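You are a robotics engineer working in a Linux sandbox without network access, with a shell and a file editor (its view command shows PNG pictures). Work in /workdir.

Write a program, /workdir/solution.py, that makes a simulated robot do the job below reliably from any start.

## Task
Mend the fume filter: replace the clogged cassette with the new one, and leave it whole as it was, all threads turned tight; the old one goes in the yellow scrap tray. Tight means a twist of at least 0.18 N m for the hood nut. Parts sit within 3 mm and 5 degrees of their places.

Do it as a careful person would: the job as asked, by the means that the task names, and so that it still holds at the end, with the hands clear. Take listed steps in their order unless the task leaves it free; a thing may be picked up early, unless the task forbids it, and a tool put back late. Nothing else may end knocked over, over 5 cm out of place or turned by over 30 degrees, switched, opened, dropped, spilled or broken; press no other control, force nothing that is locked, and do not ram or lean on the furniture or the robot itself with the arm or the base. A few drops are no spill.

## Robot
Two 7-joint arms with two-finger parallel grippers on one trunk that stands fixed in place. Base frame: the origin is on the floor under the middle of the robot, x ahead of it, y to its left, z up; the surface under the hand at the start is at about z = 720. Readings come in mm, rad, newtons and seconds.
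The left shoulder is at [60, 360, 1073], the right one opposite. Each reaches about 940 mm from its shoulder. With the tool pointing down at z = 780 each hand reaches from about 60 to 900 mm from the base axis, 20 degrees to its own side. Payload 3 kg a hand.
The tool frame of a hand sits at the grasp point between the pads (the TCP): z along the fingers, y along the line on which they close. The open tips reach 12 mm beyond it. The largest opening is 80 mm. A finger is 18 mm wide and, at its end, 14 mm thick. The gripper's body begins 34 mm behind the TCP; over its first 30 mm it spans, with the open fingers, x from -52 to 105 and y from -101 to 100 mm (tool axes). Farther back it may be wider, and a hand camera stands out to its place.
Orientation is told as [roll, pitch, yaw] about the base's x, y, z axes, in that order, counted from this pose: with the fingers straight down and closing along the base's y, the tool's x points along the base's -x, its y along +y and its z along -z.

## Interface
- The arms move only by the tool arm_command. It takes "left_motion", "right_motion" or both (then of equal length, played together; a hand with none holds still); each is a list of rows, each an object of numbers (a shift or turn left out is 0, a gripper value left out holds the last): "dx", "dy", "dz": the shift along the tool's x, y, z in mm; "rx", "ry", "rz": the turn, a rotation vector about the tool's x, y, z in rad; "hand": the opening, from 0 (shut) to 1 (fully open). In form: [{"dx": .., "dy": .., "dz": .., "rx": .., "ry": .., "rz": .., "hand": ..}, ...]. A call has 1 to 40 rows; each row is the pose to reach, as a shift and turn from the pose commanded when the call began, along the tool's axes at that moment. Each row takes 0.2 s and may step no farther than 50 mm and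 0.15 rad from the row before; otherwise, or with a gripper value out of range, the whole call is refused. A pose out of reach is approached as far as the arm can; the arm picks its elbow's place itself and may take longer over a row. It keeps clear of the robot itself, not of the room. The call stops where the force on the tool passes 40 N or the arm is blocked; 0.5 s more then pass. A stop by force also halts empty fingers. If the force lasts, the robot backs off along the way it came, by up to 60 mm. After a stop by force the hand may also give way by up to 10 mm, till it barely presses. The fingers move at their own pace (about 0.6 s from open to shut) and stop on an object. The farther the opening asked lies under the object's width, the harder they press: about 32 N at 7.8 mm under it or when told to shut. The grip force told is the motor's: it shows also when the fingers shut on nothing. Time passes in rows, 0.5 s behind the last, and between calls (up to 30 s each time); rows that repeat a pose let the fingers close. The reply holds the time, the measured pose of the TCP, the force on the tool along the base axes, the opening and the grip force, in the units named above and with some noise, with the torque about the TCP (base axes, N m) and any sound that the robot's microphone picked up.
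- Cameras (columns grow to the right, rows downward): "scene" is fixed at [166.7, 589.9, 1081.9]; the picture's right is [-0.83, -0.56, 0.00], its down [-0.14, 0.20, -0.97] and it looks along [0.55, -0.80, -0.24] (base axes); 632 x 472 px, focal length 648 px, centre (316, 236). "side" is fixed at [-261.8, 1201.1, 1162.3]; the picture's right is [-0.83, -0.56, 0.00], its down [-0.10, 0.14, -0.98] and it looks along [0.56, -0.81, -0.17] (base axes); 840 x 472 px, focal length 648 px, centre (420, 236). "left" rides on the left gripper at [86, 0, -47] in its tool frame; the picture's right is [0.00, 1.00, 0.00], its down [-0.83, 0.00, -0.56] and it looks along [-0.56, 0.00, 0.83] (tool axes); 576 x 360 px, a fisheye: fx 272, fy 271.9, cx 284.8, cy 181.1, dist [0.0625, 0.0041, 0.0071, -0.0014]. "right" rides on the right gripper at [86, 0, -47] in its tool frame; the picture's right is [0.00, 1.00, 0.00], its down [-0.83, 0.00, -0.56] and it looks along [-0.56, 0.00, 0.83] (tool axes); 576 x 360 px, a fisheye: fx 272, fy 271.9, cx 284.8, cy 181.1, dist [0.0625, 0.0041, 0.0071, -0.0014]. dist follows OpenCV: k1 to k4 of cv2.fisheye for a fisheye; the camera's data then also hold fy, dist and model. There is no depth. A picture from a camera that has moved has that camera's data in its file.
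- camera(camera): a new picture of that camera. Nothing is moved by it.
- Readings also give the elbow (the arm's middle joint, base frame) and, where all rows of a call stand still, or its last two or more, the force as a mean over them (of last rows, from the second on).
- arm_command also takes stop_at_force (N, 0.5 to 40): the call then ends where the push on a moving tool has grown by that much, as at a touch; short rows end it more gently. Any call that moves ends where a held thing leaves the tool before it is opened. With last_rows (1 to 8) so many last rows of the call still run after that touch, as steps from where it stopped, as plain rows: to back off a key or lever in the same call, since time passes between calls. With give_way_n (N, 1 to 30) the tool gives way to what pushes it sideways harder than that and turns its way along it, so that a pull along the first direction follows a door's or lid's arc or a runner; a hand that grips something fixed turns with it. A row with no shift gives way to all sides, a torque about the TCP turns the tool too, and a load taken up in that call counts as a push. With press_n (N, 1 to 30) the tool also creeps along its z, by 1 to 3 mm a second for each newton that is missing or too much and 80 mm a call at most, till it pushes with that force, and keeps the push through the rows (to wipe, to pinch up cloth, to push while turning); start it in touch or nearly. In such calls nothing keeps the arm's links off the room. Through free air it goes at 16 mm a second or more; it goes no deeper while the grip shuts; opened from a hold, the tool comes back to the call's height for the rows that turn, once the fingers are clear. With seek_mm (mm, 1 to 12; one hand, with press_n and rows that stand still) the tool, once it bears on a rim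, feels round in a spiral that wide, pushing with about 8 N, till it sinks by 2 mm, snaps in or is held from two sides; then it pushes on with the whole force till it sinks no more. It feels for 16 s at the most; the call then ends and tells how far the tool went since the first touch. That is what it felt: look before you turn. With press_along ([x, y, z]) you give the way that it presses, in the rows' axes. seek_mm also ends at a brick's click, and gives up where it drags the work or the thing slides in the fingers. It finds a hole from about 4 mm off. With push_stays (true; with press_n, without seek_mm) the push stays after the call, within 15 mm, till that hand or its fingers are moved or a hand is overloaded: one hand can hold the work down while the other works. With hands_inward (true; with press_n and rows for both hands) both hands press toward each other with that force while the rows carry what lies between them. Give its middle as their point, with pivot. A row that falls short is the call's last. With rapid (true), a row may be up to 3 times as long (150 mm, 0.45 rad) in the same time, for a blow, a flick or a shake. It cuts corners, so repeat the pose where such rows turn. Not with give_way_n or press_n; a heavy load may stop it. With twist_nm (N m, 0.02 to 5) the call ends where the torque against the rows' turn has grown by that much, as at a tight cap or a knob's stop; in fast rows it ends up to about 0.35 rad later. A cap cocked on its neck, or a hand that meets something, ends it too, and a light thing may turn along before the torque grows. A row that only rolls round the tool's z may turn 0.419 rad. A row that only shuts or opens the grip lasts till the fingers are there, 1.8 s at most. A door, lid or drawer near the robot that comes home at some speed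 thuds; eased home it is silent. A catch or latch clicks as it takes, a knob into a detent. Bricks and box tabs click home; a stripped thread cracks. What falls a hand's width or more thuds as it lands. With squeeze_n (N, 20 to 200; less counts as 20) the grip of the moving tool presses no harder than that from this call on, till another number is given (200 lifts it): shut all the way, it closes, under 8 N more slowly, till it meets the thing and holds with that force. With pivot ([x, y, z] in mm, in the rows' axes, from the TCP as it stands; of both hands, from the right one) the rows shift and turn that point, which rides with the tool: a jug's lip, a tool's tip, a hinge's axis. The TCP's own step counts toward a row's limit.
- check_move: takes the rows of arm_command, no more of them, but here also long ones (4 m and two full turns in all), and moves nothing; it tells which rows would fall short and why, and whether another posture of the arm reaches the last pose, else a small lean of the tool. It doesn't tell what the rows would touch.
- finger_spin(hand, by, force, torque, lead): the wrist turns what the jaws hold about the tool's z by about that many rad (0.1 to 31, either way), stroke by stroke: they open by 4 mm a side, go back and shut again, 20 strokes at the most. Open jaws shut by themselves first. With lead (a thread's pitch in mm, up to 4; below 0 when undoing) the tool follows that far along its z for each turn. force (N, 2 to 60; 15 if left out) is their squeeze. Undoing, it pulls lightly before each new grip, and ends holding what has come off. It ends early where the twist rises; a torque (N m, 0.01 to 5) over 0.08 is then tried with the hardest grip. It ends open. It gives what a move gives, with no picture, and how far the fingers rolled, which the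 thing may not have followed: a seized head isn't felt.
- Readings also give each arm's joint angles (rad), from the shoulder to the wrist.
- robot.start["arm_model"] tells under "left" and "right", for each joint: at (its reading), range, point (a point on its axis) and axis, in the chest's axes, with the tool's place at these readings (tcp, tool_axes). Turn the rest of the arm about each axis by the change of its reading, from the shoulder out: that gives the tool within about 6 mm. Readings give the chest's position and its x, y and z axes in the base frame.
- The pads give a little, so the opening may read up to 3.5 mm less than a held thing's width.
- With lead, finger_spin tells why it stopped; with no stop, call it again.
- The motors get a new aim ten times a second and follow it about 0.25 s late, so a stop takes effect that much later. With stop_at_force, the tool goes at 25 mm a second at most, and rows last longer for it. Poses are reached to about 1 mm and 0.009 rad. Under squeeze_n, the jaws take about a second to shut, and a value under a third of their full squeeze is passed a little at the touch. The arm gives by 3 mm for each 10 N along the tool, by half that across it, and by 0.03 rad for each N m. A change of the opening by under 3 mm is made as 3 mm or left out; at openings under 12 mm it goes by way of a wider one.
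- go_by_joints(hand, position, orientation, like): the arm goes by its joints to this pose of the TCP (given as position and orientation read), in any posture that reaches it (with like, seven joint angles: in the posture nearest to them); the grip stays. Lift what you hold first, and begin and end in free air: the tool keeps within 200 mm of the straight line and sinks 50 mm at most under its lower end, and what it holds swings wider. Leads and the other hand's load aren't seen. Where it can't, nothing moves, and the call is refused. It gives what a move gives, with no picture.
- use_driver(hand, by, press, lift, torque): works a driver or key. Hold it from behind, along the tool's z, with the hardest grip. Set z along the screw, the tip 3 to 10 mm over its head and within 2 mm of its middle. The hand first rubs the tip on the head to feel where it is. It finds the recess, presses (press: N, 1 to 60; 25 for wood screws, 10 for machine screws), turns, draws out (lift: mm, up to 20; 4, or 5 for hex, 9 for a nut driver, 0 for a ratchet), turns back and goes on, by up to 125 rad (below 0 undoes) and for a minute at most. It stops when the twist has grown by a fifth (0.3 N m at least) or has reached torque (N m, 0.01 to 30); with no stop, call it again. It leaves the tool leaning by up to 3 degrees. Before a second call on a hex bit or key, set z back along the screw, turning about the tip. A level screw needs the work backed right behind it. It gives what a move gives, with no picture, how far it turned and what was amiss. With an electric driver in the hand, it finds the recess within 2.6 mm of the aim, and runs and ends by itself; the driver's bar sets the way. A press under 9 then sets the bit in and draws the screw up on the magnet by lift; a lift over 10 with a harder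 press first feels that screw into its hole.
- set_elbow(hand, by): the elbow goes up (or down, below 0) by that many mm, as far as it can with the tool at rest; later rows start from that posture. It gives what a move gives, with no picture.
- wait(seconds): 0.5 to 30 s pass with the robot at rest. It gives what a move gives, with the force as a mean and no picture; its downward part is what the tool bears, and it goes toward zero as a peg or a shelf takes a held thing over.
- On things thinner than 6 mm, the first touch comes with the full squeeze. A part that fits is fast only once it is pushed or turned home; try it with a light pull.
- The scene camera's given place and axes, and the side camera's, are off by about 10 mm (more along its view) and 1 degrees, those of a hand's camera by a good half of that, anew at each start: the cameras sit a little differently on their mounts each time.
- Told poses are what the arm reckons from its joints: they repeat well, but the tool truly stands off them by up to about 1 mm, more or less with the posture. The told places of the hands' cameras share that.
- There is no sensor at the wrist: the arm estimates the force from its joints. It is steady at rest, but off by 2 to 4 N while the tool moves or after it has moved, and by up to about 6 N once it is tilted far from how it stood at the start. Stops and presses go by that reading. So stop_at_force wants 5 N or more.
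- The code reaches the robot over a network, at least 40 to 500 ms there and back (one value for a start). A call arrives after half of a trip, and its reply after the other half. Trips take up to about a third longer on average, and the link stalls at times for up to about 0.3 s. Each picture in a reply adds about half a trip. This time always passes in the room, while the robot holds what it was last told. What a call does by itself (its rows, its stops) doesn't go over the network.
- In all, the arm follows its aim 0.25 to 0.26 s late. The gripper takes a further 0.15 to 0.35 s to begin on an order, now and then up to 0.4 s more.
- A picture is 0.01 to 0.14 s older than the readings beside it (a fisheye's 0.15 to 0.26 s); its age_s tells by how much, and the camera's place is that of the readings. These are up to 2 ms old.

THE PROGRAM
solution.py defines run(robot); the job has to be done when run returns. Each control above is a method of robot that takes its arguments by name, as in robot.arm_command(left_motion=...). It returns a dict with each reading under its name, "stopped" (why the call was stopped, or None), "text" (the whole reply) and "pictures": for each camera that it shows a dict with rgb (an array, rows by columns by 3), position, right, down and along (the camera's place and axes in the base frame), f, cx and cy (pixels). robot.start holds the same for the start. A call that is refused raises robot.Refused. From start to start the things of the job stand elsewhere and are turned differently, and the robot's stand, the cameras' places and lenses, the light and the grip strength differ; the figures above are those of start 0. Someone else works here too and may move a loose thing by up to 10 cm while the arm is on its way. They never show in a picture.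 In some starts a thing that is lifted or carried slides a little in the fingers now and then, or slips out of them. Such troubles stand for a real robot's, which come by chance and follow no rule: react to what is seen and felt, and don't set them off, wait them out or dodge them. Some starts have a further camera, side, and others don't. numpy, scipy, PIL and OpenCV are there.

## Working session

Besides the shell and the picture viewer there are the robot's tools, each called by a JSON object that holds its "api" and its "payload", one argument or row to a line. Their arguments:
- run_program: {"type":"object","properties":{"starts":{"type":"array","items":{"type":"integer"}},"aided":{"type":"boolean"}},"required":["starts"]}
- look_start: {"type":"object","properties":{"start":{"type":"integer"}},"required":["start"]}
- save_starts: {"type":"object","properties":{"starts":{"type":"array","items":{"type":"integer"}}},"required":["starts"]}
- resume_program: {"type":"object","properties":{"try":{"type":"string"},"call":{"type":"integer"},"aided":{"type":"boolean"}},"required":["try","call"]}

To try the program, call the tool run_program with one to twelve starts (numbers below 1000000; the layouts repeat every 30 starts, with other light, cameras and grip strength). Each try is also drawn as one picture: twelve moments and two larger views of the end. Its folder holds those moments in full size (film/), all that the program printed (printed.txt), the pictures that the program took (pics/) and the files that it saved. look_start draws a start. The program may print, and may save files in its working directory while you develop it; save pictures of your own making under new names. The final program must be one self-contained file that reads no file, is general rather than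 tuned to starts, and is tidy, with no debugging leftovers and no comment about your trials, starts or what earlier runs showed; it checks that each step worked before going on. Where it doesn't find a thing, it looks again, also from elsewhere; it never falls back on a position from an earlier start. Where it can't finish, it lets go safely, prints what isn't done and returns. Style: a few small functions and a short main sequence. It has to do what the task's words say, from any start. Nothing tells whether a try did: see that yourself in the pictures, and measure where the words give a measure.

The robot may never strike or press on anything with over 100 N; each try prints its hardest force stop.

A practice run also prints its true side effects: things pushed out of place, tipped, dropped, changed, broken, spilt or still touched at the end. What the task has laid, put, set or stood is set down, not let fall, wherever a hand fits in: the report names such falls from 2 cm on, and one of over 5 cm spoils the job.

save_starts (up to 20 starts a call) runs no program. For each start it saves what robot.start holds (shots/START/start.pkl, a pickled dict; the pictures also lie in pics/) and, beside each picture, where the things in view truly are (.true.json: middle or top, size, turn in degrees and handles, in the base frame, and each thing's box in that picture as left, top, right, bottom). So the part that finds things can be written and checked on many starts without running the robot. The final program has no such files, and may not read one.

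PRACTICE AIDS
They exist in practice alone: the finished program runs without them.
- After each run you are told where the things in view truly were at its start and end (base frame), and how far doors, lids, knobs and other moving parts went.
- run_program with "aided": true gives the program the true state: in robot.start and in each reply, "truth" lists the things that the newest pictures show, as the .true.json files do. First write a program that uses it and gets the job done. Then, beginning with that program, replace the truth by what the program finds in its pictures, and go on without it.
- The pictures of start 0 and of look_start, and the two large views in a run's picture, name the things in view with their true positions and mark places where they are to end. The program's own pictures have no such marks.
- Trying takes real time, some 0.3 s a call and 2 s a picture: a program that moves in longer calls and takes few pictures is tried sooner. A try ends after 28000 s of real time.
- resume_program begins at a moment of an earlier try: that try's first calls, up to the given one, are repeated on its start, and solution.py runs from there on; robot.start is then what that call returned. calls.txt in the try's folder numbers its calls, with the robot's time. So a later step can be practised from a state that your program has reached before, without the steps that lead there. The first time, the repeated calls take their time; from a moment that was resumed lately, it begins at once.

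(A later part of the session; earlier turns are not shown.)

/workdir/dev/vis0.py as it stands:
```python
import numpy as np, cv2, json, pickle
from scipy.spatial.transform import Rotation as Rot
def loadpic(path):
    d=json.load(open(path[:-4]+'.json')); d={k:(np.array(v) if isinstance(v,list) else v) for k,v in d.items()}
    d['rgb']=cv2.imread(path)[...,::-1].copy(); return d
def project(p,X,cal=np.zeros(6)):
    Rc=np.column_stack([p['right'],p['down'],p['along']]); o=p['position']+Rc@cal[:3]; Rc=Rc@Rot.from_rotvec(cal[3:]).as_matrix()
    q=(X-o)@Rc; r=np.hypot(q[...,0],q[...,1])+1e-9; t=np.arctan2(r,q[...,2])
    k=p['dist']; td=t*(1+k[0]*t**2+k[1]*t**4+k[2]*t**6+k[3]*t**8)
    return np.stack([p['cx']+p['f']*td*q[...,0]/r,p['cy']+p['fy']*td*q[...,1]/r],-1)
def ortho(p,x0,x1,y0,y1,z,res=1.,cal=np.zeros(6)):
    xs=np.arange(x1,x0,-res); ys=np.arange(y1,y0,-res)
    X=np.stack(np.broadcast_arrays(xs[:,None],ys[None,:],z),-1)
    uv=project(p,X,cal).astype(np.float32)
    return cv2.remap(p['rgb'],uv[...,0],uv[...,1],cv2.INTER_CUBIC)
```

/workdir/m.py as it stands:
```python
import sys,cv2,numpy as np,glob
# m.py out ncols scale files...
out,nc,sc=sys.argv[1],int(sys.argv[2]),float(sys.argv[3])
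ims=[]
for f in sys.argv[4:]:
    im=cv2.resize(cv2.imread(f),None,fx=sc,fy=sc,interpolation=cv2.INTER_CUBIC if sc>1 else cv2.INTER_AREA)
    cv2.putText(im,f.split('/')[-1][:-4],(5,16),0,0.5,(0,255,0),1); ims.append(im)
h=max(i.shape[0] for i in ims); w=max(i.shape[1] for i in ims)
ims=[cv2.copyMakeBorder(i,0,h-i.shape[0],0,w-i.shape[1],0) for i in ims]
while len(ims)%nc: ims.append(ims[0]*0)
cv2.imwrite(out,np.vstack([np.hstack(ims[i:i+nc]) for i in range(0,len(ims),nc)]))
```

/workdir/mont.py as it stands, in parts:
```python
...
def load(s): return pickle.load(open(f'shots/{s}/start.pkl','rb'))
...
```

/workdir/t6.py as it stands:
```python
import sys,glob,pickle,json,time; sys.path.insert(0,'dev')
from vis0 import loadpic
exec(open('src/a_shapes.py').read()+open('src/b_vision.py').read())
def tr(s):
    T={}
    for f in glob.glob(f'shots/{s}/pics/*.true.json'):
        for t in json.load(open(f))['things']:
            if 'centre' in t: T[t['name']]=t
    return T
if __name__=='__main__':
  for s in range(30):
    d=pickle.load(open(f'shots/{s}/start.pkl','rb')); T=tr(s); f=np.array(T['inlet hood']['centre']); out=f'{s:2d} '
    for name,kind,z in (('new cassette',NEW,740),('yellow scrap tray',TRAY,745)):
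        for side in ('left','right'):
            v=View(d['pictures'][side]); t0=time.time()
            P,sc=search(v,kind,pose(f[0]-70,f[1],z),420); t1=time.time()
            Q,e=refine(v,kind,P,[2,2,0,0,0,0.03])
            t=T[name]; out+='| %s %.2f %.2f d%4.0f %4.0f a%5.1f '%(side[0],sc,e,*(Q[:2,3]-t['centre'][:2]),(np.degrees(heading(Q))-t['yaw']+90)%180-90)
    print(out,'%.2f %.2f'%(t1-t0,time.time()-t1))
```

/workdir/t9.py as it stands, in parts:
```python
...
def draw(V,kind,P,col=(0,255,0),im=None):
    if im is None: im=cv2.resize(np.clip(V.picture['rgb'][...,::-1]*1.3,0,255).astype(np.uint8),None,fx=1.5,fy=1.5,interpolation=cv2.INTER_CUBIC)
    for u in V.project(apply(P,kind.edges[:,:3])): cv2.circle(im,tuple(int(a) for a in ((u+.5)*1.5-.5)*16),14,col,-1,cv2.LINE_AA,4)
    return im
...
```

```bash
cd /workdir; cat > src/a_shapes.py <<'E'
"""Mend the fume filter: swap the clogged cassette for the new one and close it up tight.

Units are mm, rad and N. A pose is a 4x4 matrix in the base frame. A thing's frame lies in the
middle of its top face, x along its length; a hand's frame lies at the TCP, x the way that its
camera looks, z up.
"""
from dataclasses import dataclass

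import cv2
import numpy as np
from scipy.optimize import least_squares
from scipy.spatial.transform import Rotation

TABLE = 720.0
TRAVEL = TABLE + 180  # a hand at this height carries its load over the filter
ROD = 66.0            # each rod's distance from the middle of the filter
ROD_TOP = TABLE + 126
MAT = (-200, 25, -360, 310)  # the free mat round the filter: from, to (ahead); from, to (left)
TWIST = 0.4           # N m as the wrist reads it; its own friction takes up to 0.2 of that
TRIES = 7


class Mishap(Exception):
    """A step went wrong and is worth another try."""


class Stuck(Exception):
    """The job cannot go on."""


# ---------------------------------------------------------------- poses

def pose(x=0.0, y=0.0, z=0.0, yaw=0.0):
    c, s = np.cos(yaw), np.sin(yaw)
    return np.array([[c, -s, 0, x], [s, c, 0, y], [0, 0, 1, z], [0, 0, 0, 1.0]])


def nudge(step):
    """The poses (..., 4, 4) for shifts and rotation vectors (..., 6)."""
    step = np.asarray(step, float)
    out = np.zeros(step.shape[:-1] + (4, 4))
    out[..., :3, :3] = Rotation.from_rotvec(step[..., 3:]).as_matrix()
    out[..., :3, 3], out[..., 3, 3] = step[..., :3], 1
    return out


def step_between(start, end):
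    """The shift and rotation vector from one pose to another, in the axes of the first."""
    change = np.linalg.inv(start) @ end
    return np.r_[change[:3, 3], Rotation.from_matrix(change[:3, :3]).as_rotvec()]


def apply(frame, points):
    return points @ np.swapaxes(frame[..., :3, :3], -1, -2) + frame[..., None, :3, 3]


def heading(frame):
    return np.arctan2(frame[..., 1, 0], frame[..., 0, 0])


def wrap(angle):
    return (angle + np.pi) % (2 * np.pi) - np.pi


def raised(frame, by):
    return pose(z=by) @ frame


def level(frame, z):
    return pose(*frame[:2, 3], z, heading(frame))


def apart(a, b):
    return np.linalg.norm(a[..., :2, 3] - b[..., :2, 3], axis=-1)


# ---------------------------------------------------------------- shapes

def outline(half_x, half_y, corner, x=0.0, z=0.0, spacing=3.0):
    """Points and outward normals (n, 6) round a rectangle with rounded corners."""
    half = np.array([half_x, half_y])
    u, v = (np.linspace(-h, h, int(2 * h / spacing) + 2) for h in half)
    rim = np.array([(a, b) for a in u for b in v if abs(a) == half_x or abs(b) == half_y])
    core = np.clip(rim, corner - half, half - corner)
    normal = (rim - core) / np.linalg.norm(rim - core, axis=1, keepdims=True)
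    flat = np.zeros((len(rim), 1))
    return np.hstack([core + corner * normal + [x, 0], flat + z, normal, flat])


def cutout(*shape, **where):
    return outline(*shape, **where) * [1, 1, 1, -1, -1, -1]


def plate_edges(window):
    body, ears = outline(58, 28, 4), outline(76, 11, 9, spacing=2)
    holes = [cutout(3.5, 3.5, 3.5, x=x, spacing=1) for x in (-ROD, ROD)]
    return np.vstack([body[abs(body[:, 1]) > 13], ears[abs(ears[:, 0]) > 60], *holes, window])


@dataclass
class Kind:
    edges: np.ndarray      # the sharp edges of its top
    face: np.ndarray       # points of its top that show its colour
    tint: tuple            # the shares of red, green and blue there
    half: tuple            # half its length and width
    thick: float           # from its top face down to its foot
    tall: float = 0.0      # what stands above its top face
    light: float = 0.2     # its least brightness, as a multiple of the mat's
    turns: int = 2         # how many ways round it looks the same
    width: float = 0.0     # where it is gripped
    grip_z: float = 0.0    # the TCP's height over its top face in a grip
    offsets: tuple = (0,)  # how far ahead of the TCP its middle may lie, the best first

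    def ways_round(self):
        return np.array([pose(yaw=2 * np.pi * i / self.turns) for i in range(self.turns)])


def cassette(tint, light=0.2):
    return Kind(plate_edges(cutout(53, 23, 0.5)), outline(55.5, 25.5, 2), tint, (76, 28), 20,
                light=light, width=56, grip_z=-1, offsets=(4, 12, 20))


GREY, RED = (1 / 3, 1 / 3, 1 / 3), (0.66, 0.17, 0.17)
NEW = cassette(GREY, light=1.6)
FLEECE = cassette((0.17, 0.25, 0.58))
CLOGGED = cassette((0.45, 0.33, 0.22))
HOOD = Kind(plate_edges(cutout(15, 15, 15, z=26, spacing=2)), outline(54, 24, 4), GREY, (76, 28), 8,
            tall=26, width=35, grip_z=15)
NUT = Kind(np.vstack([outline(12.3, 12.3, 12.3), cutout(3, 3, 3, spacing=0.75)]), outline(8, 8, 8), RED,
           (13, 13), 15, turns=12, width=25.3)
TRAY = Kind(outline(95, 50, 6), outline(88, 43, 6), (0.54, 0.41, 0.05), (95, 50), 25)
BOTH_NUTS = Kind(np.vstack([outline(12.3, 12.3, 12.3, x=x) for x in (-ROD, ROD)]),
                 np.vstack([outline(8, 8, 8, x=x) for x in (-ROD, ROD)]), RED, (79, 13), 15)


@dataclass(eq=False)
class Thing:
    name: str
    kind: Kind
    seat: np.ndarray = None  # its place in the filter's frame
    pose: np.ndarray = None  # where it was last seen or felt
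    screwed: bool = False

E
cat > src/b_vision.py <<'E'

# ---------------------------------------------------------------- seeing

class View:
    """A hand camera's picture; mount is the correction of the camera's told place."""

    def __init__(self, picture, mount=np.zeros(6)):
        self.picture = picture
        told = np.eye(4)
        told[:3] = np.column_stack([picture[k] for k in ("right", "down", "along", "position")])
        self.camera = told @ nudge(mount)

    def project(self, points):
        lens = self.picture
        ray = (points - self.camera[:3, 3]) @ self.camera[:3, :3]
        radius = np.hypot(ray[..., 0], ray[..., 1]) + 1e-9
        angle = np.arctan2(radius, ray[..., 2])
        bent = angle * np.polyval([*lens["dist"][::-1], 1], angle ** 2) / radius
        return ray[..., :2] * bent[..., None] * [lens["f"], lens["fy"]] + [lens["cx"], lens["cy"]]

    def sample(self, points):
        """The colours at a grid of points (n, m, 3); NaN outside the picture."""
        image = cv2.GaussianBlur(self.picture["rgb"].astype(np.float32), (0, 0), 0.6)
        pixels = self.project(points).astype(np.float32)
        return cv2.remap(image, pixels, None, cv2.INTER_LINEAR, borderValue=(np.nan,) * 3)

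    def from_above(self, centre, span, cell):
        """A level grid of points round centre, rows along x, and the colours there."""
        steps = np.arange(-span, span + cell / 2, cell)
        grid = centre + np.stack(np.broadcast_arrays(steps[:, None], steps, 0), -1)
        return grid, self.sample(grid)


def likeness(view, colours, kind):
    """How much each colour is the kind's own, with the bulk of the picture taken as grey."""
    pixels = view.picture["rgb"].reshape(-1, 3).astype(float)
    plain = pixels[np.ptp(pixels, axis=1) <= 0.35 * pixels.max(1)]
    colours = np.nan_to_num(colours / (np.median(plain, axis=0) + 1)) + 1e-3
    off = np.linalg.norm(colours / colours.sum(-1, keepdims=True) - kind.tint, axis=-1)
    return np.exp(-(off / 0.16) ** 2) * np.clip(4 * colours.mean(-1) / kind.light - 3, 0, 1)


def edge_field(colours, cell):
    """Each pixel's edge strength (0 to 1), with twice its direction as the phase."""
    shade = cv2.GaussianBlur(np.log(colours + 15), (0, 0), 0.8)
    along_x, along_y = np.gradient(shade, cell, axis=(0, 1))
    field = np.nan_to_num(((along_x + 1j * along_y) ** 2).mean(-1))
    return field / (abs(field) + 0.025 ** 2)


def gather(image, points, weights, cell):
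    """For each pixel, the weighted mean of the image at these offsets from it."""
    index = np.round(points[:, :2] / cell).astype(int)
    size = abs(index).max()
    kernel = np.zeros((2 * size + 1,) * 2, np.float32)
    np.add.at(kernel, tuple((index + size).T), weights / len(points))
    return cv2.filter2D(image.astype(np.float32), -1, kernel, borderType=cv2.BORDER_CONSTANT)


def search(view, kind, near, span, taken=()):
    """The kind's best match within span of a level pose and off the taken ones: (score, pose)."""
    cell = 1.0 if kind is NUT else 2.0
    grid, colours = view.from_above(near[:3, 3], span + kind.half[0] + 30, cell)
    field, like = edge_field(colours, cell), likeness(view, colours, kind)
    allowed = np.linalg.norm(grid - near[:3, 3], axis=-1) <= span
    for other in taken:
        allowed &= np.linalg.norm(grid - other[:3, 3], axis=-1) > 20
    edges, best = kind.edges[kind.edges[:, 2] == 0], (0.0, near)
    for yaw in heading(near) + np.radians([0] if kind is NUT else np.arange(-90, 90, 3)):
        rim, face = (apply(pose(yaw=yaw), points[:, :3]) for points in (edges, kind.face))
        phase = 2 * (np.arctan2(edges[:, 4], edges[:, 3]) + yaw)
        match = gather(field.real, rim, np.cos(phase), cell) + gather(field.imag, rim, np.sin(phase), cell)
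        match *= gather(like, face, 1.0, cell) * allowed
        if match.max() > best[0]:
            best = match.max(), pose(*grid.reshape(-1, 3)[match.argmax()], yaw)
    return best


def edge_scores(view, edges, poses, probe):
    """For each pose, how well its edges part one even colour from others (0 to 1)."""
    inner, outer = (np.log(view.sample(apply(poses, edges[:, :3] + side * probe * edges[:, 3:])) + 15)
                    for side in (-1, 1))
    seen = np.isfinite(inner)
    own = np.where(seen, inner, 0).sum(1, keepdims=True) / (seen.sum(1, keepdims=True) + 1e-9)
    step, stray = abs(inner - outer).mean(-1), abs(inner - own).mean(-1)
    return np.nan_to_num(step / (step + 0.2) * np.exp(-(stray / 0.6) ** 2)).mean(-1)


def refine(view, edges, guess, doubt, finest=0.5):
    """The pose near guess whose edges fit best, given the doubt in each axis: (score, pose)."""
    random = np.random.default_rng(0)
    mean, scatter = np.zeros(6), np.diag(doubt) ** 2
    for probe in np.geomspace(min(0.7 * doubt[0], 2.5), finest, 16):
        steps = random.multivariate_normal(mean, scatter, 500, check_valid="ignore")
        best = steps[np.argsort(-edge_scores(view, edges, guess @ nudge(steps), probe))[:30]]
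        scatter = 0.6 * (best - mean).T @ (best - mean) / len(best) + 0.2 * scatter
        mean = best.mean(0)
    found = guess @ nudge(mean)
    return edge_scores(view, edges, found[None], 1.2)[0], found


def detect(view, kind, places, span, taken=()):
    """The pose of a thing of this kind near one of the places, or None."""
    score, found = max((search(view, kind, near, span, taken) for near in places), key=lambda hit: hit[0])
    if score < 0.3:
        return None
    return refine(view, kind.edges, found, [2, 2, 0, 0, 0, 0 if kind is NUT else 0.03])[1]


def fit_mount(sightings, guess):
    """A camera's mount and the filter's pose from sightings (picture, nut's seat, pixel)."""
    def misses(unknown):
        filter_pose = guess @ nudge([*unknown[6:8], 0, 0, 0, unknown[8]])
        out = [unknown[:3] / 5, unknown[3:6] / 0.012]
        for picture, seat, pixel in sightings:
            nut = (filter_pose @ seat)[:3, 3]
            mm_per_pixel = np.linalg.norm(nut - picture["position"]) / picture["f"]
            out.append((View(picture, unknown[:6]).project(nut) - pixel) * mm_per_pixel / 0.4)
        return np.concatenate(out)

    fit = least_squares(misses, np.zeros(9), loss="cauchy", x_scale=[1, 1, 1, .01, .01, .01, 1, 1, .01])
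    if len(sightings) < 7 or np.median(abs(fit.fun[6:])) > 2:
        raise Stuck("the filter's nuts could not be made out")
    return fit.x[:6], guess @ nudge([*fit.x[6:8], 0, 0, 0, fit.x[8]])

E
cat > src/c_arm.py <<'E'

# ---------------------------------------------------------------- moving

class Arm:
    TOOL_AXES = np.array([-1, 1, -1, -1, 1, -1])  # from a hand's frame to the rows' axes
    WRIST_MIDDLE = -0.785

    def __init__(self, robot, side):
        self.robot, self.side = robot, side
        self.sign = 1 if side == "left" else -1
        self.shoulder = pose(60, 360 * self.sign)
        self.rest = pose(380, 350 * self.sign, TABLE + 380)
        self.mount = np.zeros(6)
        self.filter = None  # the filter's pose on the table, as this arm reckons it
        self.load = None    # the thing in the fingers
        self.hold = None    # its pose in the hand's frame
        self.read(robot.start)

    def read(self, reply):
        self.pose = pose(*reply[f"{self.side}_position"])
        self.pose[:3, :3] = Rotation.from_euler("xyz", reply[f"{self.side}_orientation"]).as_matrix()
        self.wrist = reply[f"{self.side}_joint angles"][6]
        self.width = reply[f"{self.side}_grip_width"]
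        self.stopped = reply["stopped"]
        if self.load:
            self.load.pose = self.pose @ self.hold
        return reply

    def command(self, rows, **options):
        self.read(self.robot.arm_command(**{f"{self.side}_motion": rows}, **options))
        if self.load and abs(self.width - self.load.kind.width) > 8:
            name, self.load = self.load.name, None
            raise Mishap(f"the {name} slipped out of the fingers")

    def view(self):
        self.robot.wait(seconds=0.5)
        return View(self.read(self.robot.camera(camera=self.side))["pictures"][self.side], self.mount)

    def wrist_for(self, hands, near=WRIST_MIDDLE):
        """The last joint's angle at these poses, taken within half a turn of near."""
        offset = hands[..., :2, 3] - self.shoulder[:2, 3]
        return near + wrap(self.sign * (heading(hands) - np.arctan2(offset[..., 1], offset[..., 0])) - near)

    def spare(self, hands):
        """What these poses leave of the arm's reach and of its wrist's turn, in mm."""
        stretch = np.hypot(apart(hands, self.shoulder) - 88, hands[..., 2, 3] - 866)
        return np.minimum(720 - stretch, 50 * (2.6 - abs(self.wrist_for(hands) - self.WRIST_MIDDLE)))

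    def within_reach(self, hand):
        while self.spare(hand) < 25 and apart(hand, self.shoulder) > 600:
            hand = pose(*(0.02 * (self.shoulder - hand)[:2, 3]), 5) @ hand
        return hand

    def way_to(self, goal, step):
        """Poses along a straight line, turning the way round that the wrist allows."""
        start, end = (np.r_[p[:3, 3], Rotation.from_matrix(p[:3, :3]).as_euler("xyz")] for p in (self.pose, goal))
        roll = self.sign * (self.wrist_for(goal) - self.wrist_for(self.pose, self.wrist))
        end[5] = start[5] + roll + wrap(end[5] - start[5] - roll)
        count = int(max(np.linalg.norm(end[:3] - start[:3]) / step, np.linalg.norm(end[3:] - start[3:]) / 0.12))
        return [nudge([*p[:3], *Rotation.from_euler("xyz", p[3:]).as_rotvec()])
                for p in np.linspace(start, end, count + 2)[1:]]

    def move(self, goal, step=35, **options):
        """Go straight to goal; tells whether something stopped the hand on its way."""
        way = self.way_to(goal, step)
        for first in range(0, len(way), 24):
            steps = [step_between(self.pose, p) * self.TOOL_AXES for p in way[first:first + 24]]
            self.command([dict(zip(("dx", "dy", "dz", "rx", "ry", "rz"), s.tolist())) for s in steps], **options)
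            if self.stopped:
                return True
        return False

    def go(self, goal, step=35):
        if self.move(goal, step) or np.linalg.norm((goal - self.pose)[:3, 3]) > 8:
            raise Mishap(f"the {self.side} hand did not get where it was sent")

    def lower(self, goal, step=3):
        """Go gently down to goal; tells whether it touched something."""
        return self.move(goal, step, stop_at_force=6)

    def rise(self, z=TRAVEL):
        if self.pose[2, 3] < z - 5:
            self.go(raised(self.pose, z - self.pose[2, 3]), 10 if self.load else 25)

    def travel(self, goal):
        """Go to goal, over the top of the filter unless it is close by."""
        step = 25 if self.load else 35
        if apart(self.pose, goal) > 20 or abs(wrap(heading(goal) - heading(self.pose))) > 0.2:
            self.rise()
            if goal[2, 3] < TRAVEL:
                self.go(raised(goal, TRAVEL - goal[2, 3]), step)
        self.go(goal, step)

    def grip(self, width):
        self.command([{"hand": min(width / 80, 1.0)}] * 2)

    def release(self):
        self.load = None
        self.grip(self.width + 6)

    def seek(self, force, radius):
        """Press straight down and feel round till the load sinks onto what it bears on."""
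        down = -self.pose[2, :3] * self.TOOL_AXES[:3]
        self.command([{}] * 2, press_n=force, seek_mm=radius, press_along=down.tolist())

    def spin(self, by, **options):
        self.load = None
        return self.read(self.robot.finger_spin(hand=self.side, by=by, **options))

E
cat > src/d_job.py <<'E'

# ---------------------------------------------------------------- the bench

def hand_points(opening):
    """Points on the underside of a hand with its fingers that far open."""
    body = [(x, y, 34) for x in np.linspace(-105, 52, 8) for y in np.linspace(-101, 101, 10)]
    fingers = [(x, side * (opening / 2 + out), z) for x in (-9, 9) for side in (-1, 1)
               for out, z in ((0, -12), (14, -12), (26, 12))]
    return np.array(body + fingers)


def gap(points, boxes):
    """The least distance of each set of points from boxes (pose of the top, half sizes)."""
    gaps = [np.full(points.shape[:-2], np.inf)]
    for top, half in boxes:
        local = apply(np.linalg.inv(top), points)
        gaps.append(np.maximum((abs(local[..., :2]) - half).max(-1), local[..., 2]).min(-1))
    return np.min(gaps, axis=0)


class Bench:
    """The two arms and what is known of the things before them."""

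    def __init__(self, robot):
        self.arms = [Arm(robot, side) for side in ("left", "right")]
        self.filter = None
        self.nuts = [Thing("hood nut", NUT, pose(x, 0, 133), screwed=True) for x in (-ROD, ROD)]
        self.hood = Thing("inlet hood", HOOD, pose(z=118))
        self.fleece = Thing("fleece cassette", FLEECE, pose(z=110))
        self.clogged = Thing("clogged cassette", CLOGGED, pose(z=90))
        self.new = Thing("new cassette", NEW, pose(z=90))
        self.tray = Thing("scrap tray", TRAY)
        self.things = [*self.nuts, self.hood, self.fleece, self.clogged, self.new, self.tray]

    def use(self, arm):
        """Clear the other arm away."""
        for other in self.arms:
            if other is not arm and apart(other.pose, other.rest) > 20:
                other.travel(other.rest)
        return arm

    def nearest(self, place):
        return min(self.arms, key=lambda arm: apart(arm.shoulder, place))

    def boxes(self, without):
        loose = [(level(t.pose, t.pose[2, 3] + t.kind.tall), t.kind.half) for t in self.things if t is not without]
        return loose + [(raised(self.filter, 50), (108, 42)), (raised(self.filter, 126), (76, 28))]

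    def ease(self, arm, thing, places, grips):
        """The least margin (mm) of reach and room, for the thing at each place in each grip."""
        hands = places[:, None] @ grips
        around = [box for box in self.boxes(thing) if gap(level(places[0], 0)[None, :3, 3], [box]) > 0]
        room = gap(apply(hands, hand_points(thing.kind.width + 24)), around)
        return np.minimum(np.minimum(arm.spare(hands), room), 20)

E
```

```text
(no output)
```

```bash
cd /workdir; python3 - <<'E'
s=open('src/a_shapes.py').read()
s=s.replace('''MAT = (-200, 25, -360, 310)  # the free mat round the filter: from, to (ahead); from, to (left)
''','''HOVER = 55.0          # how far over its grip the hand takes a last look
MAT = np.array([[-360, -25], [310, 200]])  # corners of the mat, from the filter: to the left, to the front
LOOKOUTS = [(0, 130), (220, 130), (-220, 130), (130, 10), (-130, 10)]  # likewise
''').replace("TRIES = 7","TRIES = 10")
s=s.replace('''        return np.array([pose(yaw=2 * np.pi * i / self.turns) for i in range(self.turns)])
''','''        return np.array([pose(yaw=2 * np.pi * i / self.turns) for i in range(self.turns)])

    def grips(self):
        """The hand's poses in the thing's frame, and what speaks against each."""
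        grips = [way @ pose(-offset, 0, self.grip_z) for offset in self.offsets for way in self.ways_round()]
        return np.array(grips), np.repeat(self.offsets, self.turns) / 3
''')
open('src/a_shapes.py','w').write(s)
E
cat > src/d_job.py <<'E'

# ---------------------------------------------------------------- knowing the bench

def hand_points(opening):
    """Points on the underside of a hand with its fingers that far open."""
    body = [(x, y, 34) for x in np.linspace(-105, 52, 8) for y in np.linspace(-101, 101, 10)]
    fingers = [(x, side * (opening / 2 + out), z) for x in (-9, 9) for side in (-1, 1)
               for out, z in ((0, -12), (14, -12), (26, 12))]
    return np.array(body + fingers)


def gap(points, top, half):
    """The least distance of each set of points from a box that stands on the table."""
    local = apply(np.linalg.inv(top), points)
    return np.maximum((abs(local[..., :2]) - half).max(-1), local[..., 2]).min(-1)


class Bench:
    """The two arms, and what is known of the things before them."""

    def __init__(self, robot):
        self.arms = [Arm(robot, side) for side in ("left", "right")]
        self.filter = pose(700, 0, TABLE, np.pi / 2)  # till it is found, the middle of the arms' reach
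        self.nuts = [Thing("hood nut", NUT, pose(x, 0, 133), screwed=True) for x in (ROD, -ROD)]
        self.hood = Thing("inlet hood", HOOD, pose(z=118))
        self.fleece = Thing("fleece cassette", FLEECE, pose(z=110))
        self.clogged = Thing("clogged cassette", CLOGGED, pose(z=90))
        self.new = Thing("new cassette", NEW, pose(z=90))
        self.tray = Thing("scrap tray", TRAY)
        self.things = [*self.nuts, self.hood, self.fleece, self.clogged, self.new, self.tray]

    def use(self, arm):
        """Clear the other arm away."""
        for other in self.arms:
            if other is not arm and apart(other.pose, other.rest) > 20:
                other.travel(other.rest)
        return arm

    def nearest(self, place):
        return min(self.arms, key=lambda arm: apart(arm.shoulder, place))

    def find(self, arm, kind, places, span, taken=()):
        """Look for a thing near the places from where the hand is, then from all over the mat."""
        found = detect(arm.view(), kind, places, span, taken)
        lookouts = [pose(*(self.filter @ pose(*spot))[:2, 3], TABLE + 350) for spot in LOOKOUTS]
        for lookout in sorted(lookouts, key=lambda p: apart(p, places[0])):
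            if found is None:
                self.use(arm).travel(arm.within_reach(lookout))
                found = detect(arm.view(), kind, places, 450, taken)
        return found

    def locate(self, arm, thing, span=130):
        """Bring the thing's pose up to date: it may have been moved, or have fallen."""
        heights = [thing.pose[2, 3], TABLE + thing.kind.thick]
        if thing.seat is not None and apart(thing.pose, self.filter) < 120:
            heights += [TABLE + thing.seat[2, 3], ROD_TOP + thing.kind.thick]
        places = [level(thing.pose, z) for z in set(np.round(heights))]
        taken = [t.pose for t in self.things if t is not thing and t.kind.tint == thing.kind.tint and t.pose is not None]
        found = self.find(arm, thing.kind, places, span, taken)
        if found is None:
            raise Stuck(f"the {thing.name} is nowhere to be seen")
        thing.pose = found

    def calibrate(self, arm):
        """Sight the two nuts from all round: that gives the camera's true place and the filter's."""
        sightings = []
        for yaw, height, back in ((45, 200, 20), (0, 180, 20), (-45, 200, 20), (-90, 210, 0), (-150, 210, 10), (0, 320, 120)):
            hand = pose(*self.filter[:2, 3], TABLE + height, np.radians(yaw) * arm.sign) @ pose(-back)
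            self.use(arm).travel(arm.within_reach(hand))
            view = arm.view()
            for nut in self.nuts:
                found = detect(view, NUT, [self.filter @ nut.seat], 45)
                if found is not None:
                    sightings.append((view.picture, nut.seat, view.project(found[:3, 3])))
        arm.mount, arm.filter = fit_mount(sightings, self.filter)

    def survey(self):
        nuts = self.find(self.arms[1], BOTH_NUTS, [raised(self.filter, 133)], 450)
        if nuts is None:
            raise Stuck("the filter is nowhere to be seen")
        self.filter = level(nuts, TABLE)
        for arm, loose in zip(self.arms[::-1], (self.tray, self.new)):
            self.calibrate(arm)
            loose.pose = raised(self.filter, loose.kind.thick)
            self.locate(arm, loose, 450)
        self.filter = self.nearest(self.filter).filter
        for thing in (*self.nuts, self.hood, self.fleece, self.clogged):
            thing.pose = self.filter @ thing.seat

    def boxes(self, without):
        loose = [(level(t.pose, t.pose[2, 3] + t.kind.tall), t.kind.half) for t in self.things if t is not without]
        return loose + [(raised(self.filter, 50), (108, 42)), (level(self.filter, ROD_TOP), (76, 28))]

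    def ease(self, arm, thing, places, grips):
        """The margin of reach and room (mm, 10 will do) for the thing at each place in each grip."""
        hands = places[:, None] @ grips
        points = apply(hands, hand_points(thing.kind.width + 24))
        feet = places[:, None, None, :3, 3] * [1, 1, 0]
        room = [np.where(gap(feet, *box) < 0, np.inf, gap(points, *box)) for box in self.boxes(thing)]
        return np.min([*room, arm.spare(hands)], axis=0).clip(max=10)

    def free_spot(self, thing, arms):
        """The poses of the thing at the roomiest spot of the mat where these arms can handle it."""
        kind = thing.kind
        spots = np.array([pose(x, y, kind.thick, yaw) for x in np.arange(*MAT[:, 0], 15)
                          for y in np.arange(*MAT[:, 1], 10) for yaw in np.arange(0, 2 * np.pi / kind.turns, np.pi / 6)])
        rims = apply(spots, outline(*kind.half, 1, z=-kind.thick, spacing=20)[:, :3])
        on_mat = ((rims[..., :2] >= MAT[0]) & (rims[..., :2] <= MAT[1])).all(axis=(1, 2))
        room = np.min([gap(apply(self.filter, rims), *box) for box in self.boxes(thing)], axis=0)
        merit = room.clip(max=40) - np.hypot(spots[:, 0, 3] / 50, (spots[:, 1, 3] - 60) / 10)
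        spots, merit = self.filter @ spots[on_mat & (room > 8)], merit[on_mat & (room > 8)]
        if not len(spots):
            raise Stuck(f"there is no room for the {thing.name}")
        for arm in arms:
            merit = merit + 5 * self.ease(arm, thing, spots, kind.grips()[0][:kind.turns]).max(1)
        return spots[merit.argmax()] @ kind.ways_round()

    def best_way(self, arm, thing, goals):
        """The arm's best way to take the thing to one of the goals: (ease, merit, grip, goal)."""
        grips, cost = thing.kind.grips()
        ease = np.minimum(self.ease(arm, thing, thing.pose[None], grips), self.ease(arm, thing, goals, grips))
        wrists = [abs(arm.wrist_for(places[:, None] @ grips) - arm.WRIST_MIDDLE) for places in (thing.pose[None], goals)]
        merit = ease - cost - sum(wrists) - apart(goals, goals[0])[:, None] / 5
        goal, grip = np.unravel_index(merit.argmax(), merit.shape)
        return ease[goal, grip], merit[goal, grip], grips[grip], goals[goal]

    def plan(self, thing, target):
        """(arm, grip, goal, direct): to target(arm) or, where no one grip spans the way, to the mat."""
        grips = thing.kind.grips()[0]
        goals = {arm: target(arm) for arm in self.arms}
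        ways = {arm: self.best_way(arm, thing, goals[arm]) for arm in self.arms}
        takes = {arm: self.ease(arm, thing, thing.pose[None], grips).max() for arm in self.arms}
        puts = {arm: self.ease(arm, thing, goals[arm], grips).max() for arm in self.arms}
        arm = max(self.arms, key=lambda a: ways[a][1] - (apart(a.shoulder, thing.pose) + apart(a.shoulder, goals[a][0])) / 100)
        if ways[arm][0] >= min(max(takes.values()) - 3, max(puts.values()) - 3, 3):
            return arm, *ways[arm][2:], True
        taker, putter = max(takes, key=takes.get), max(puts, key=puts.get)
        return taker, *self.best_way(taker, thing, self.free_spot(thing, {taker, putter}))[2:], False


# ---------------------------------------------------------------- handling

def unscrew(arm):
    for _ in range(6):
        arm.spin(-31, force=30, lead=-1.0)
        if "come off" in (arm.stopped or ""):
            return
    raise Mishap("a hood nut does not come off")


def tighten(arm, seat):
    """Turn the nut in the fingers down till it bears and a further try hardly moves it."""
    for _ in range(8):
        rolled = arm.spin(31, force=30, lead=1.0, torque=TWIST)["fingers rolled"]
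        if arm.stopped and abs(rolled) < 0.3:
            break
    else:
        raise Mishap("a hood nut does not get tight")
    if arm.pose[2, 3] > seat[2, 3] + 3.5:
        raise Mishap("a hood nut is stuck above the hood")


def reach_for(bench, arm, thing, grip):
    """Look at the thing from just above, then put the open fingers round it."""
    bench.use(arm).travel(raised(thing.pose @ grip, HOVER))
    arm.grip(thing.kind.width + 24)
    expected = thing.pose
    bench.locate(arm, thing)
    change = step_between(expected, thing.pose)
    if np.linalg.norm(change[:3]) > 15 or abs(change[5]) > 0.15:
        raise Mishap(f"the {thing.name} has moved")
    arm.travel(raised(thing.pose @ grip, 30 + thing.kind.tall / 2))
    if arm.lower(thing.pose @ grip, 5):
        raise Mishap(f"something is in the way at the {thing.name}")


def take(bench, arm, thing, grip):
    reach_for(bench, arm, thing, grip)
    arm.grip(0)
    if abs(arm.width - thing.kind.width) > 3.5:
        raise Mishap(f"the fingers missed the {thing.name}")
    if thing.screwed:
        unscrew(arm)
        thing.screwed = False
    arm.load, arm.hold = thing, np.linalg.inv(grip)
    arm.rise()


def hold_over(arm, place):
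    """Bring the load to place, allowing for how it lies in the fingers; returns how far it has slid."""
    kind, before = arm.load.kind, arm.hold
    arm.travel(raised(place, 12) @ np.linalg.inv(before))
    seen = (apply(before, kind.edges[:, :3])[:, 0] < 0) | (kind.edges[:, 2] > 0) | (kind is NUT)
    in_hand = pose(*before[:3, 3])
    edges = np.hstack([apply(pose(yaw=heading(before)), kind.edges[seen, i:i + 3]) for i in (0, 3)])
    doubt = [3, 0.3, 1.5, 0, 0, 0] if kind is NUT else [6, 0.5, 4, 0, 0.08, 0.05 if kind is HOOD else 0.003]
    score, found = refine(arm.view(), edges, arm.pose @ in_hand, doubt, 0.25)
    if score < 0.25:
        return np.inf
    arm.hold = np.linalg.inv(arm.pose) @ found @ pose(yaw=heading(before))
    arm.go(place @ np.linalg.inv(arm.hold), 10)
    slide = step_between(before, arm.hold)
    return np.linalg.norm(slide[:3]) + ROD * np.linalg.norm(slide[3:])


def set_down(bench, arm, goal):
    thing = arm.load
    hold_over(arm, raised(goal, 28))
    arm.lower(raised(goal, -10) @ np.linalg.inv(arm.hold))
    if thing.pose[2, 3] > goal[2, 3] + 7:
        raise Mishap(f"something lies where the {thing.name} was to go")
    arm.release()
    arm.go(raised(arm.pose, HOVER), 15)
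    thing.pose = level(thing.pose, goal[2, 3])
    bench.locate(arm, thing)


def put_in_tray(bench, arm, goal):
    thing = arm.load
    set_down(bench, arm, goal)
    bench.locate(arm, bench.tray)
    ends = apply(np.linalg.inv(bench.tray.pose) @ thing.pose, thing.kind.edges[:, :3])
    if (abs(ends[:, :2]) > TRAY.half).any():
        raise Mishap(f"the {thing.name} is not in the tray")


def meet_rods(arm, goal, force, radius):
    """Lower the load onto the rods and feel it in."""
    thing = arm.load
    if hold_over(arm, level(goal, ROD_TOP + thing.kind.thick + 6)) > 12:
        raise Mishap(f"the {thing.name} has slid in the fingers")
    arm.lower(raised(goal, -3) @ np.linalg.inv(arm.hold), 2)
    if thing.pose[2, 3] > goal[2, 3] + 1.5:
        arm.seek(force, radius)


def put_on_rods(bench, arm, goal):
    thing = arm.load
    meet_rods(arm, goal, 6, 5)
    if thing.pose[2, 3] > goal[2, 3] + 4:
        raise Mishap(f"the {thing.name} does not go down the rods")
    arm.release()
    arm.go(raised(arm.pose, HOVER + 10), 15)
    score, found = refine(arm.view(), thing.kind.edges, goal, [2, 2, 3, 0.02, 0.03, 0.03])
    miss = step_between(goal, found)
    thing.pose = goal
    if score < 0.35 or np.linalg.norm(miss[:3]) > 3.5 or np.linalg.norm(miss[3:]) > 0.06:
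        raise Mishap(f"the {thing.name} is not on its seat")


def screw_on(bench, arm, goal):
    nut = arm.load
    meet_rods(arm, goal, 5, 4)
    arm.move(arm.pose @ pose(yaw=-2), press_n=5)
    if not arm.move(raised(arm.pose, 8), 2, stop_at_force=6):
        raise Mishap("a hood nut has not caught its thread")
    nut.screwed, nut.pose = True, goal
    tighten(arm, goal)
    arm.rise()


def recover(bench, arm, thing):
    """Get the hand free and empty, and see afresh where things are."""
    if arm.load:
        arm.rise()
        set_down(bench, arm, bench.best_way(arm, thing, bench.free_spot(thing, [arm]))[3])
    else:
        arm.grip(max(arm.width + 6, thing.kind.width + 6))
        arm.rise()
        bench.locate(arm, thing)


def bring(bench, thing, target, put):
    """Carry the thing to one of the poses target(arm) and put it there; mend what goes wrong."""
    upset = None
    for _ in range(TRIES):
        try:
            if upset:
                recover(bench, upset, thing)
            upset, grip, goal, direct = bench.plan(thing, target)
            take(bench, upset, thing, grip)
            (put if direct else set_down)(bench, upset, goal)
            if direct:
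                return
            upset = None
        except Mishap as mishap:
            print(f"Trying again: {mishap}.")
    raise Stuck(f"the {thing.name} could not be put in its place")


# ---------------------------------------------------------------- the job

def park(bench, thing):
    bring(bench, thing, lambda arm: bench.free_spot(thing, [arm]), set_down)


def scrap(bench, thing):
    tray = bench.tray
    arm = bench.use(bench.nearest(tray.pose))
    arm.travel(arm.within_reach(pose(*tray.pose[:2, 3], TRAVEL + 20)))
    bench.locate(arm, tray)
    inside = np.array([pose(x, 0, -1) @ way for x in (0, -10, 10) for way in thing.kind.ways_round()])
    bring(bench, thing, lambda arm: tray.pose @ inside, put_in_tray)


def refit(bench, thing):
    ways = thing.kind.ways_round()[:1 if thing in (bench.hood, bench.fleece) else None]
    bring(bench, thing, lambda arm: arm.filter @ thing.seat @ ways, screw_on if thing.kind is NUT else put_on_rods)


def check_tight(bench, nut):
    arm = bench.nearest(nut.pose)
    reach_for(bench, arm, nut, bench.best_way(arm, nut, nut.pose[None])[2])
    tighten(arm, nut.pose)
    arm.rise()


def clear_away(bench):
    for arm in sorted(bench.arms, key=lambda a: a.pose[2, 3]):
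        try:
            if arm.load:
                recover(bench, arm, arm.load)
            arm.rise()
            arm.travel(arm.rest)
        except (Mishap, Stuck) as why:
            print(f"The {arm.side} hand is not clear: {why}.")


def run(robot):
    bench = Bench(robot)
    steps = [(park, thing) for thing in (*bench.nuts, bench.hood, bench.fleece)] + [(scrap, bench.clogged)]
    steps += [(refit, thing) for thing in (bench.new, bench.fleece, bench.hood, *bench.nuts[::-1])]
    steps += [(check_tight, nut) for nut in bench.nuts]
    try:
        bench.survey()
        while steps:
            step, thing = steps[0]
            step(bench, thing)
            steps.pop(0)
    except (Mishap, Stuck, robot.Refused) as why:
        print(f"Stopped: {why}. Not done:", ", ".join(f"{step.__name__} {thing.name}" for step, thing in steps))
    clear_away(bench)
E
cat > build.sh <<'E'
#!/bin/bash
cat src/a_shapes.py src/b_vision.py src/c_arm.py src/d_job.py > src/all.py
if [ "$1" = dev ]; then cat src/all.py dev/hooks.py > solution.py; else cp src/all.py solution.py; fi
python3 -c "import ast;ast.parse(open('solution.py').read())"
E
chmod +x build.sh; ./build.sh
cat > t10.py <<'E'
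# offline planner check on all layouts
import pickle,time,types,sys
from t6 import tr
exec(open('src/all.py').read())
def sim(s,draw):
    d=pickle.load(open(f'shots/{s}/start.pkl','rb')); T=tr(s); b=Bench(types.SimpleNamespace(start=d))
    b.filter=pose(*T['inlet hood']['centre'][:2],720,np.pi/2)
    for a in b.arms: a.filter=b.filter
    for t in b.things[:5]: t.pose=b.filter@t.seat
    b.new.pose=pose(*T['new cassette']['centre'][:2],740,np.radians(T['new cassette']['yaw'])); b.tray.pose=pose(*T['yellow scrap tray']['centre'][:2],745,np.radians(T['yellow scrap tray']['yaw']))
    out=[]; im=np.full((330,760,3),255,np.uint8)
    def P(p): return np.round(np.stack([380-(p[...,1]-b.filter[1,3]),90-(p[...,0]-b.filter[0,3])],-1)).astype(np.int32)
    def box(T,half,col,th=1): cv2.polylines(im,[P(apply(T,np.array([[1,1,0],[1,-1,0],[-1,-1,0],[-1,1,0]])*[*half,0]))],True,col,th)
    box(b.filter,(108,42),(0,0,0)); box(b.tray.pose,TRAY.half,(0,200,200),2); box(b.new.pose,NEW.half,(0,200,0),2); box(b.filter@pose(-26,65),(344,138),(200,200,200))
    def go(t,target,col=None):
        for i in range(4):
            arm,grip,goal,direct=b.plan(t,target)
            e=(b.ease(arm,t,t.pose[None],grip[None])[0,0],b.ease(arm,t,goal[None],grip[None])[0,0]); off=np.linalg.norm(grip[:2,3])
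            out.append('%s%s%s%s%s'%(t.name.split()[-1][:1].upper() if 'nut' in t.name else t.name[:2],arm.side[0],'' if direct else '*','' if min(e)>9 else '(%.0f,%.0f)'%e,'' if off<5 else '+%d'%off))
            t.pose=goal
            if goal[2,3]<742: box(goal,t.kind.half,col or (255,0,255),2)
            if direct: return
    for t,c in zip(b.things[:4],((0,0,255),(0,0,255),(90,90,90),(255,0,0))): go(t,lambda arm:b.free_spot(t,[arm]),c)
    inside=np.array([pose(x,0,-1)@w for x in (0,-10,10) for w in NEW.ways_round()])
    go(b.clogged,lambda arm:b.tray.pose@inside)
    for t in (b.new,b.fleece,b.hood,*b.nuts[::-1]):
        ways=t.kind.ways_round()[:1 if t in (b.hood,b.fleece) else None]; go(t,lambda arm:arm.filter@t.seat@ways)
    cv2.putText(im,str(s),(5,25),0,1,(0,0,0),2); draw.append(im)
    return out
ims=[]
for s in range(30):
    t0=time.time(); print(s,*sim(s,ims),'%.0fs'%(time.time()-t0),flush=True)
cv2.imwrite('v/a.png',cv2.resize(np.vstack([np.hstack(ims[i:i+4]) for i in range(0,28,4)]+[np.hstack(ims[28:]*2)]),None,fx=.6,fy=.6,interpolation=cv2.INTER_AREA))
E
python3 t10.py
```

```text
0 Nr Nr inr fll clr nel(3,10) fll inr Nr Nr 2s
1 Nr Nl inl flr clr nel flr inl Nl Nr 2s
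2 Nr Nr inr flr clr(10,9) nel flr inr Nr Nr 2s
3 Nl Nl inl fll cll*(10,-16)+20 cll(-16,-6)+20 nel(0,10)+12 fll inl Nl Nl 2s
4 Nl Nl inr fll clr nel fll inr Nl Nl 2s
5 Nl Nl inl fll*(10,-5)+12 flr+20 cll*(10,-6)+20 clr(-6,10)+20 nel(-4,10) flr*(6,5)+12 fll inl Nl Nl 2s
6 Nl Nl inl fll cll(10,7) nel fll inl Nl Nl 2s
7 Nl Nl inl fll clr nel(-1,10) fll inl Nl Nl 2s
8 Nl Nr inl fll(10,9) clr(5,10)+20 nel(9,10)+20 fll(9,10) inl Nr Nl 2s
9 Nl Nl inl fll clr nel fll inl Nl Nl 2s
10 Nl Nr inl fll clr nel(3,10) fll inl Nr Nl 2s
11 Nl Nl inl fll(10,8) cll* clr nel(3,10) fll inl Nl Nl 2sTraceback (most recent call last):
  File "/workdir/t10.py", line 32, in <module>
    t0=time.time(); print(s,*sim(s,ims),'%.0fs'%(time.time()-t0),flush=True)
                             ~~~^^^^^^^
  File "/workdir/t10.py", line 25, in sim
    go(b.clogged,lambda arm:b.tray.pose@inside)
    ~~^^^^^^^^^^^^^^^^^^^^^^^^^^^^^^^^^^^^^^^^^
  File "/workdir/t10.py", line 17, in go
    arm,grip,goal,direct=b.plan(t,target)
                         ~~~~~~^^^^^^^^^^
  File "<string>", line 522, in plan
  File "<string>", line 497, in free_spot
Stuck: there is no room for the clogged cassette
```

```bash
cd /workdir; ls runs/011_start7/film runs/005_start1/film; python3 m.py v/a.png 2 1.5 runs/004_start1/pics/027_scene.png runs/004_start1/pics/038_scene.png runs/005_start1/pics/121_scene.png shots/7/pics/000_scene.png
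```

```text
runs/005_start1/film:
00_98s.png
01_176s.png
02_222s.png
03_234s.png
04_247s.png
05_310s.png
06_433s.png
07_456s.png
08_481s.png
09_508s.png
10_512s.png
11_515s.png

runs/011_start7/film:
00_0s.png
01_6s.png
02_12s.png
03_12s.png
04_18s.png
05_26s.png
06_32s.png
07_38s.png
08_43s.png
09_43s.png
10_48s.png
11_52s.png
```

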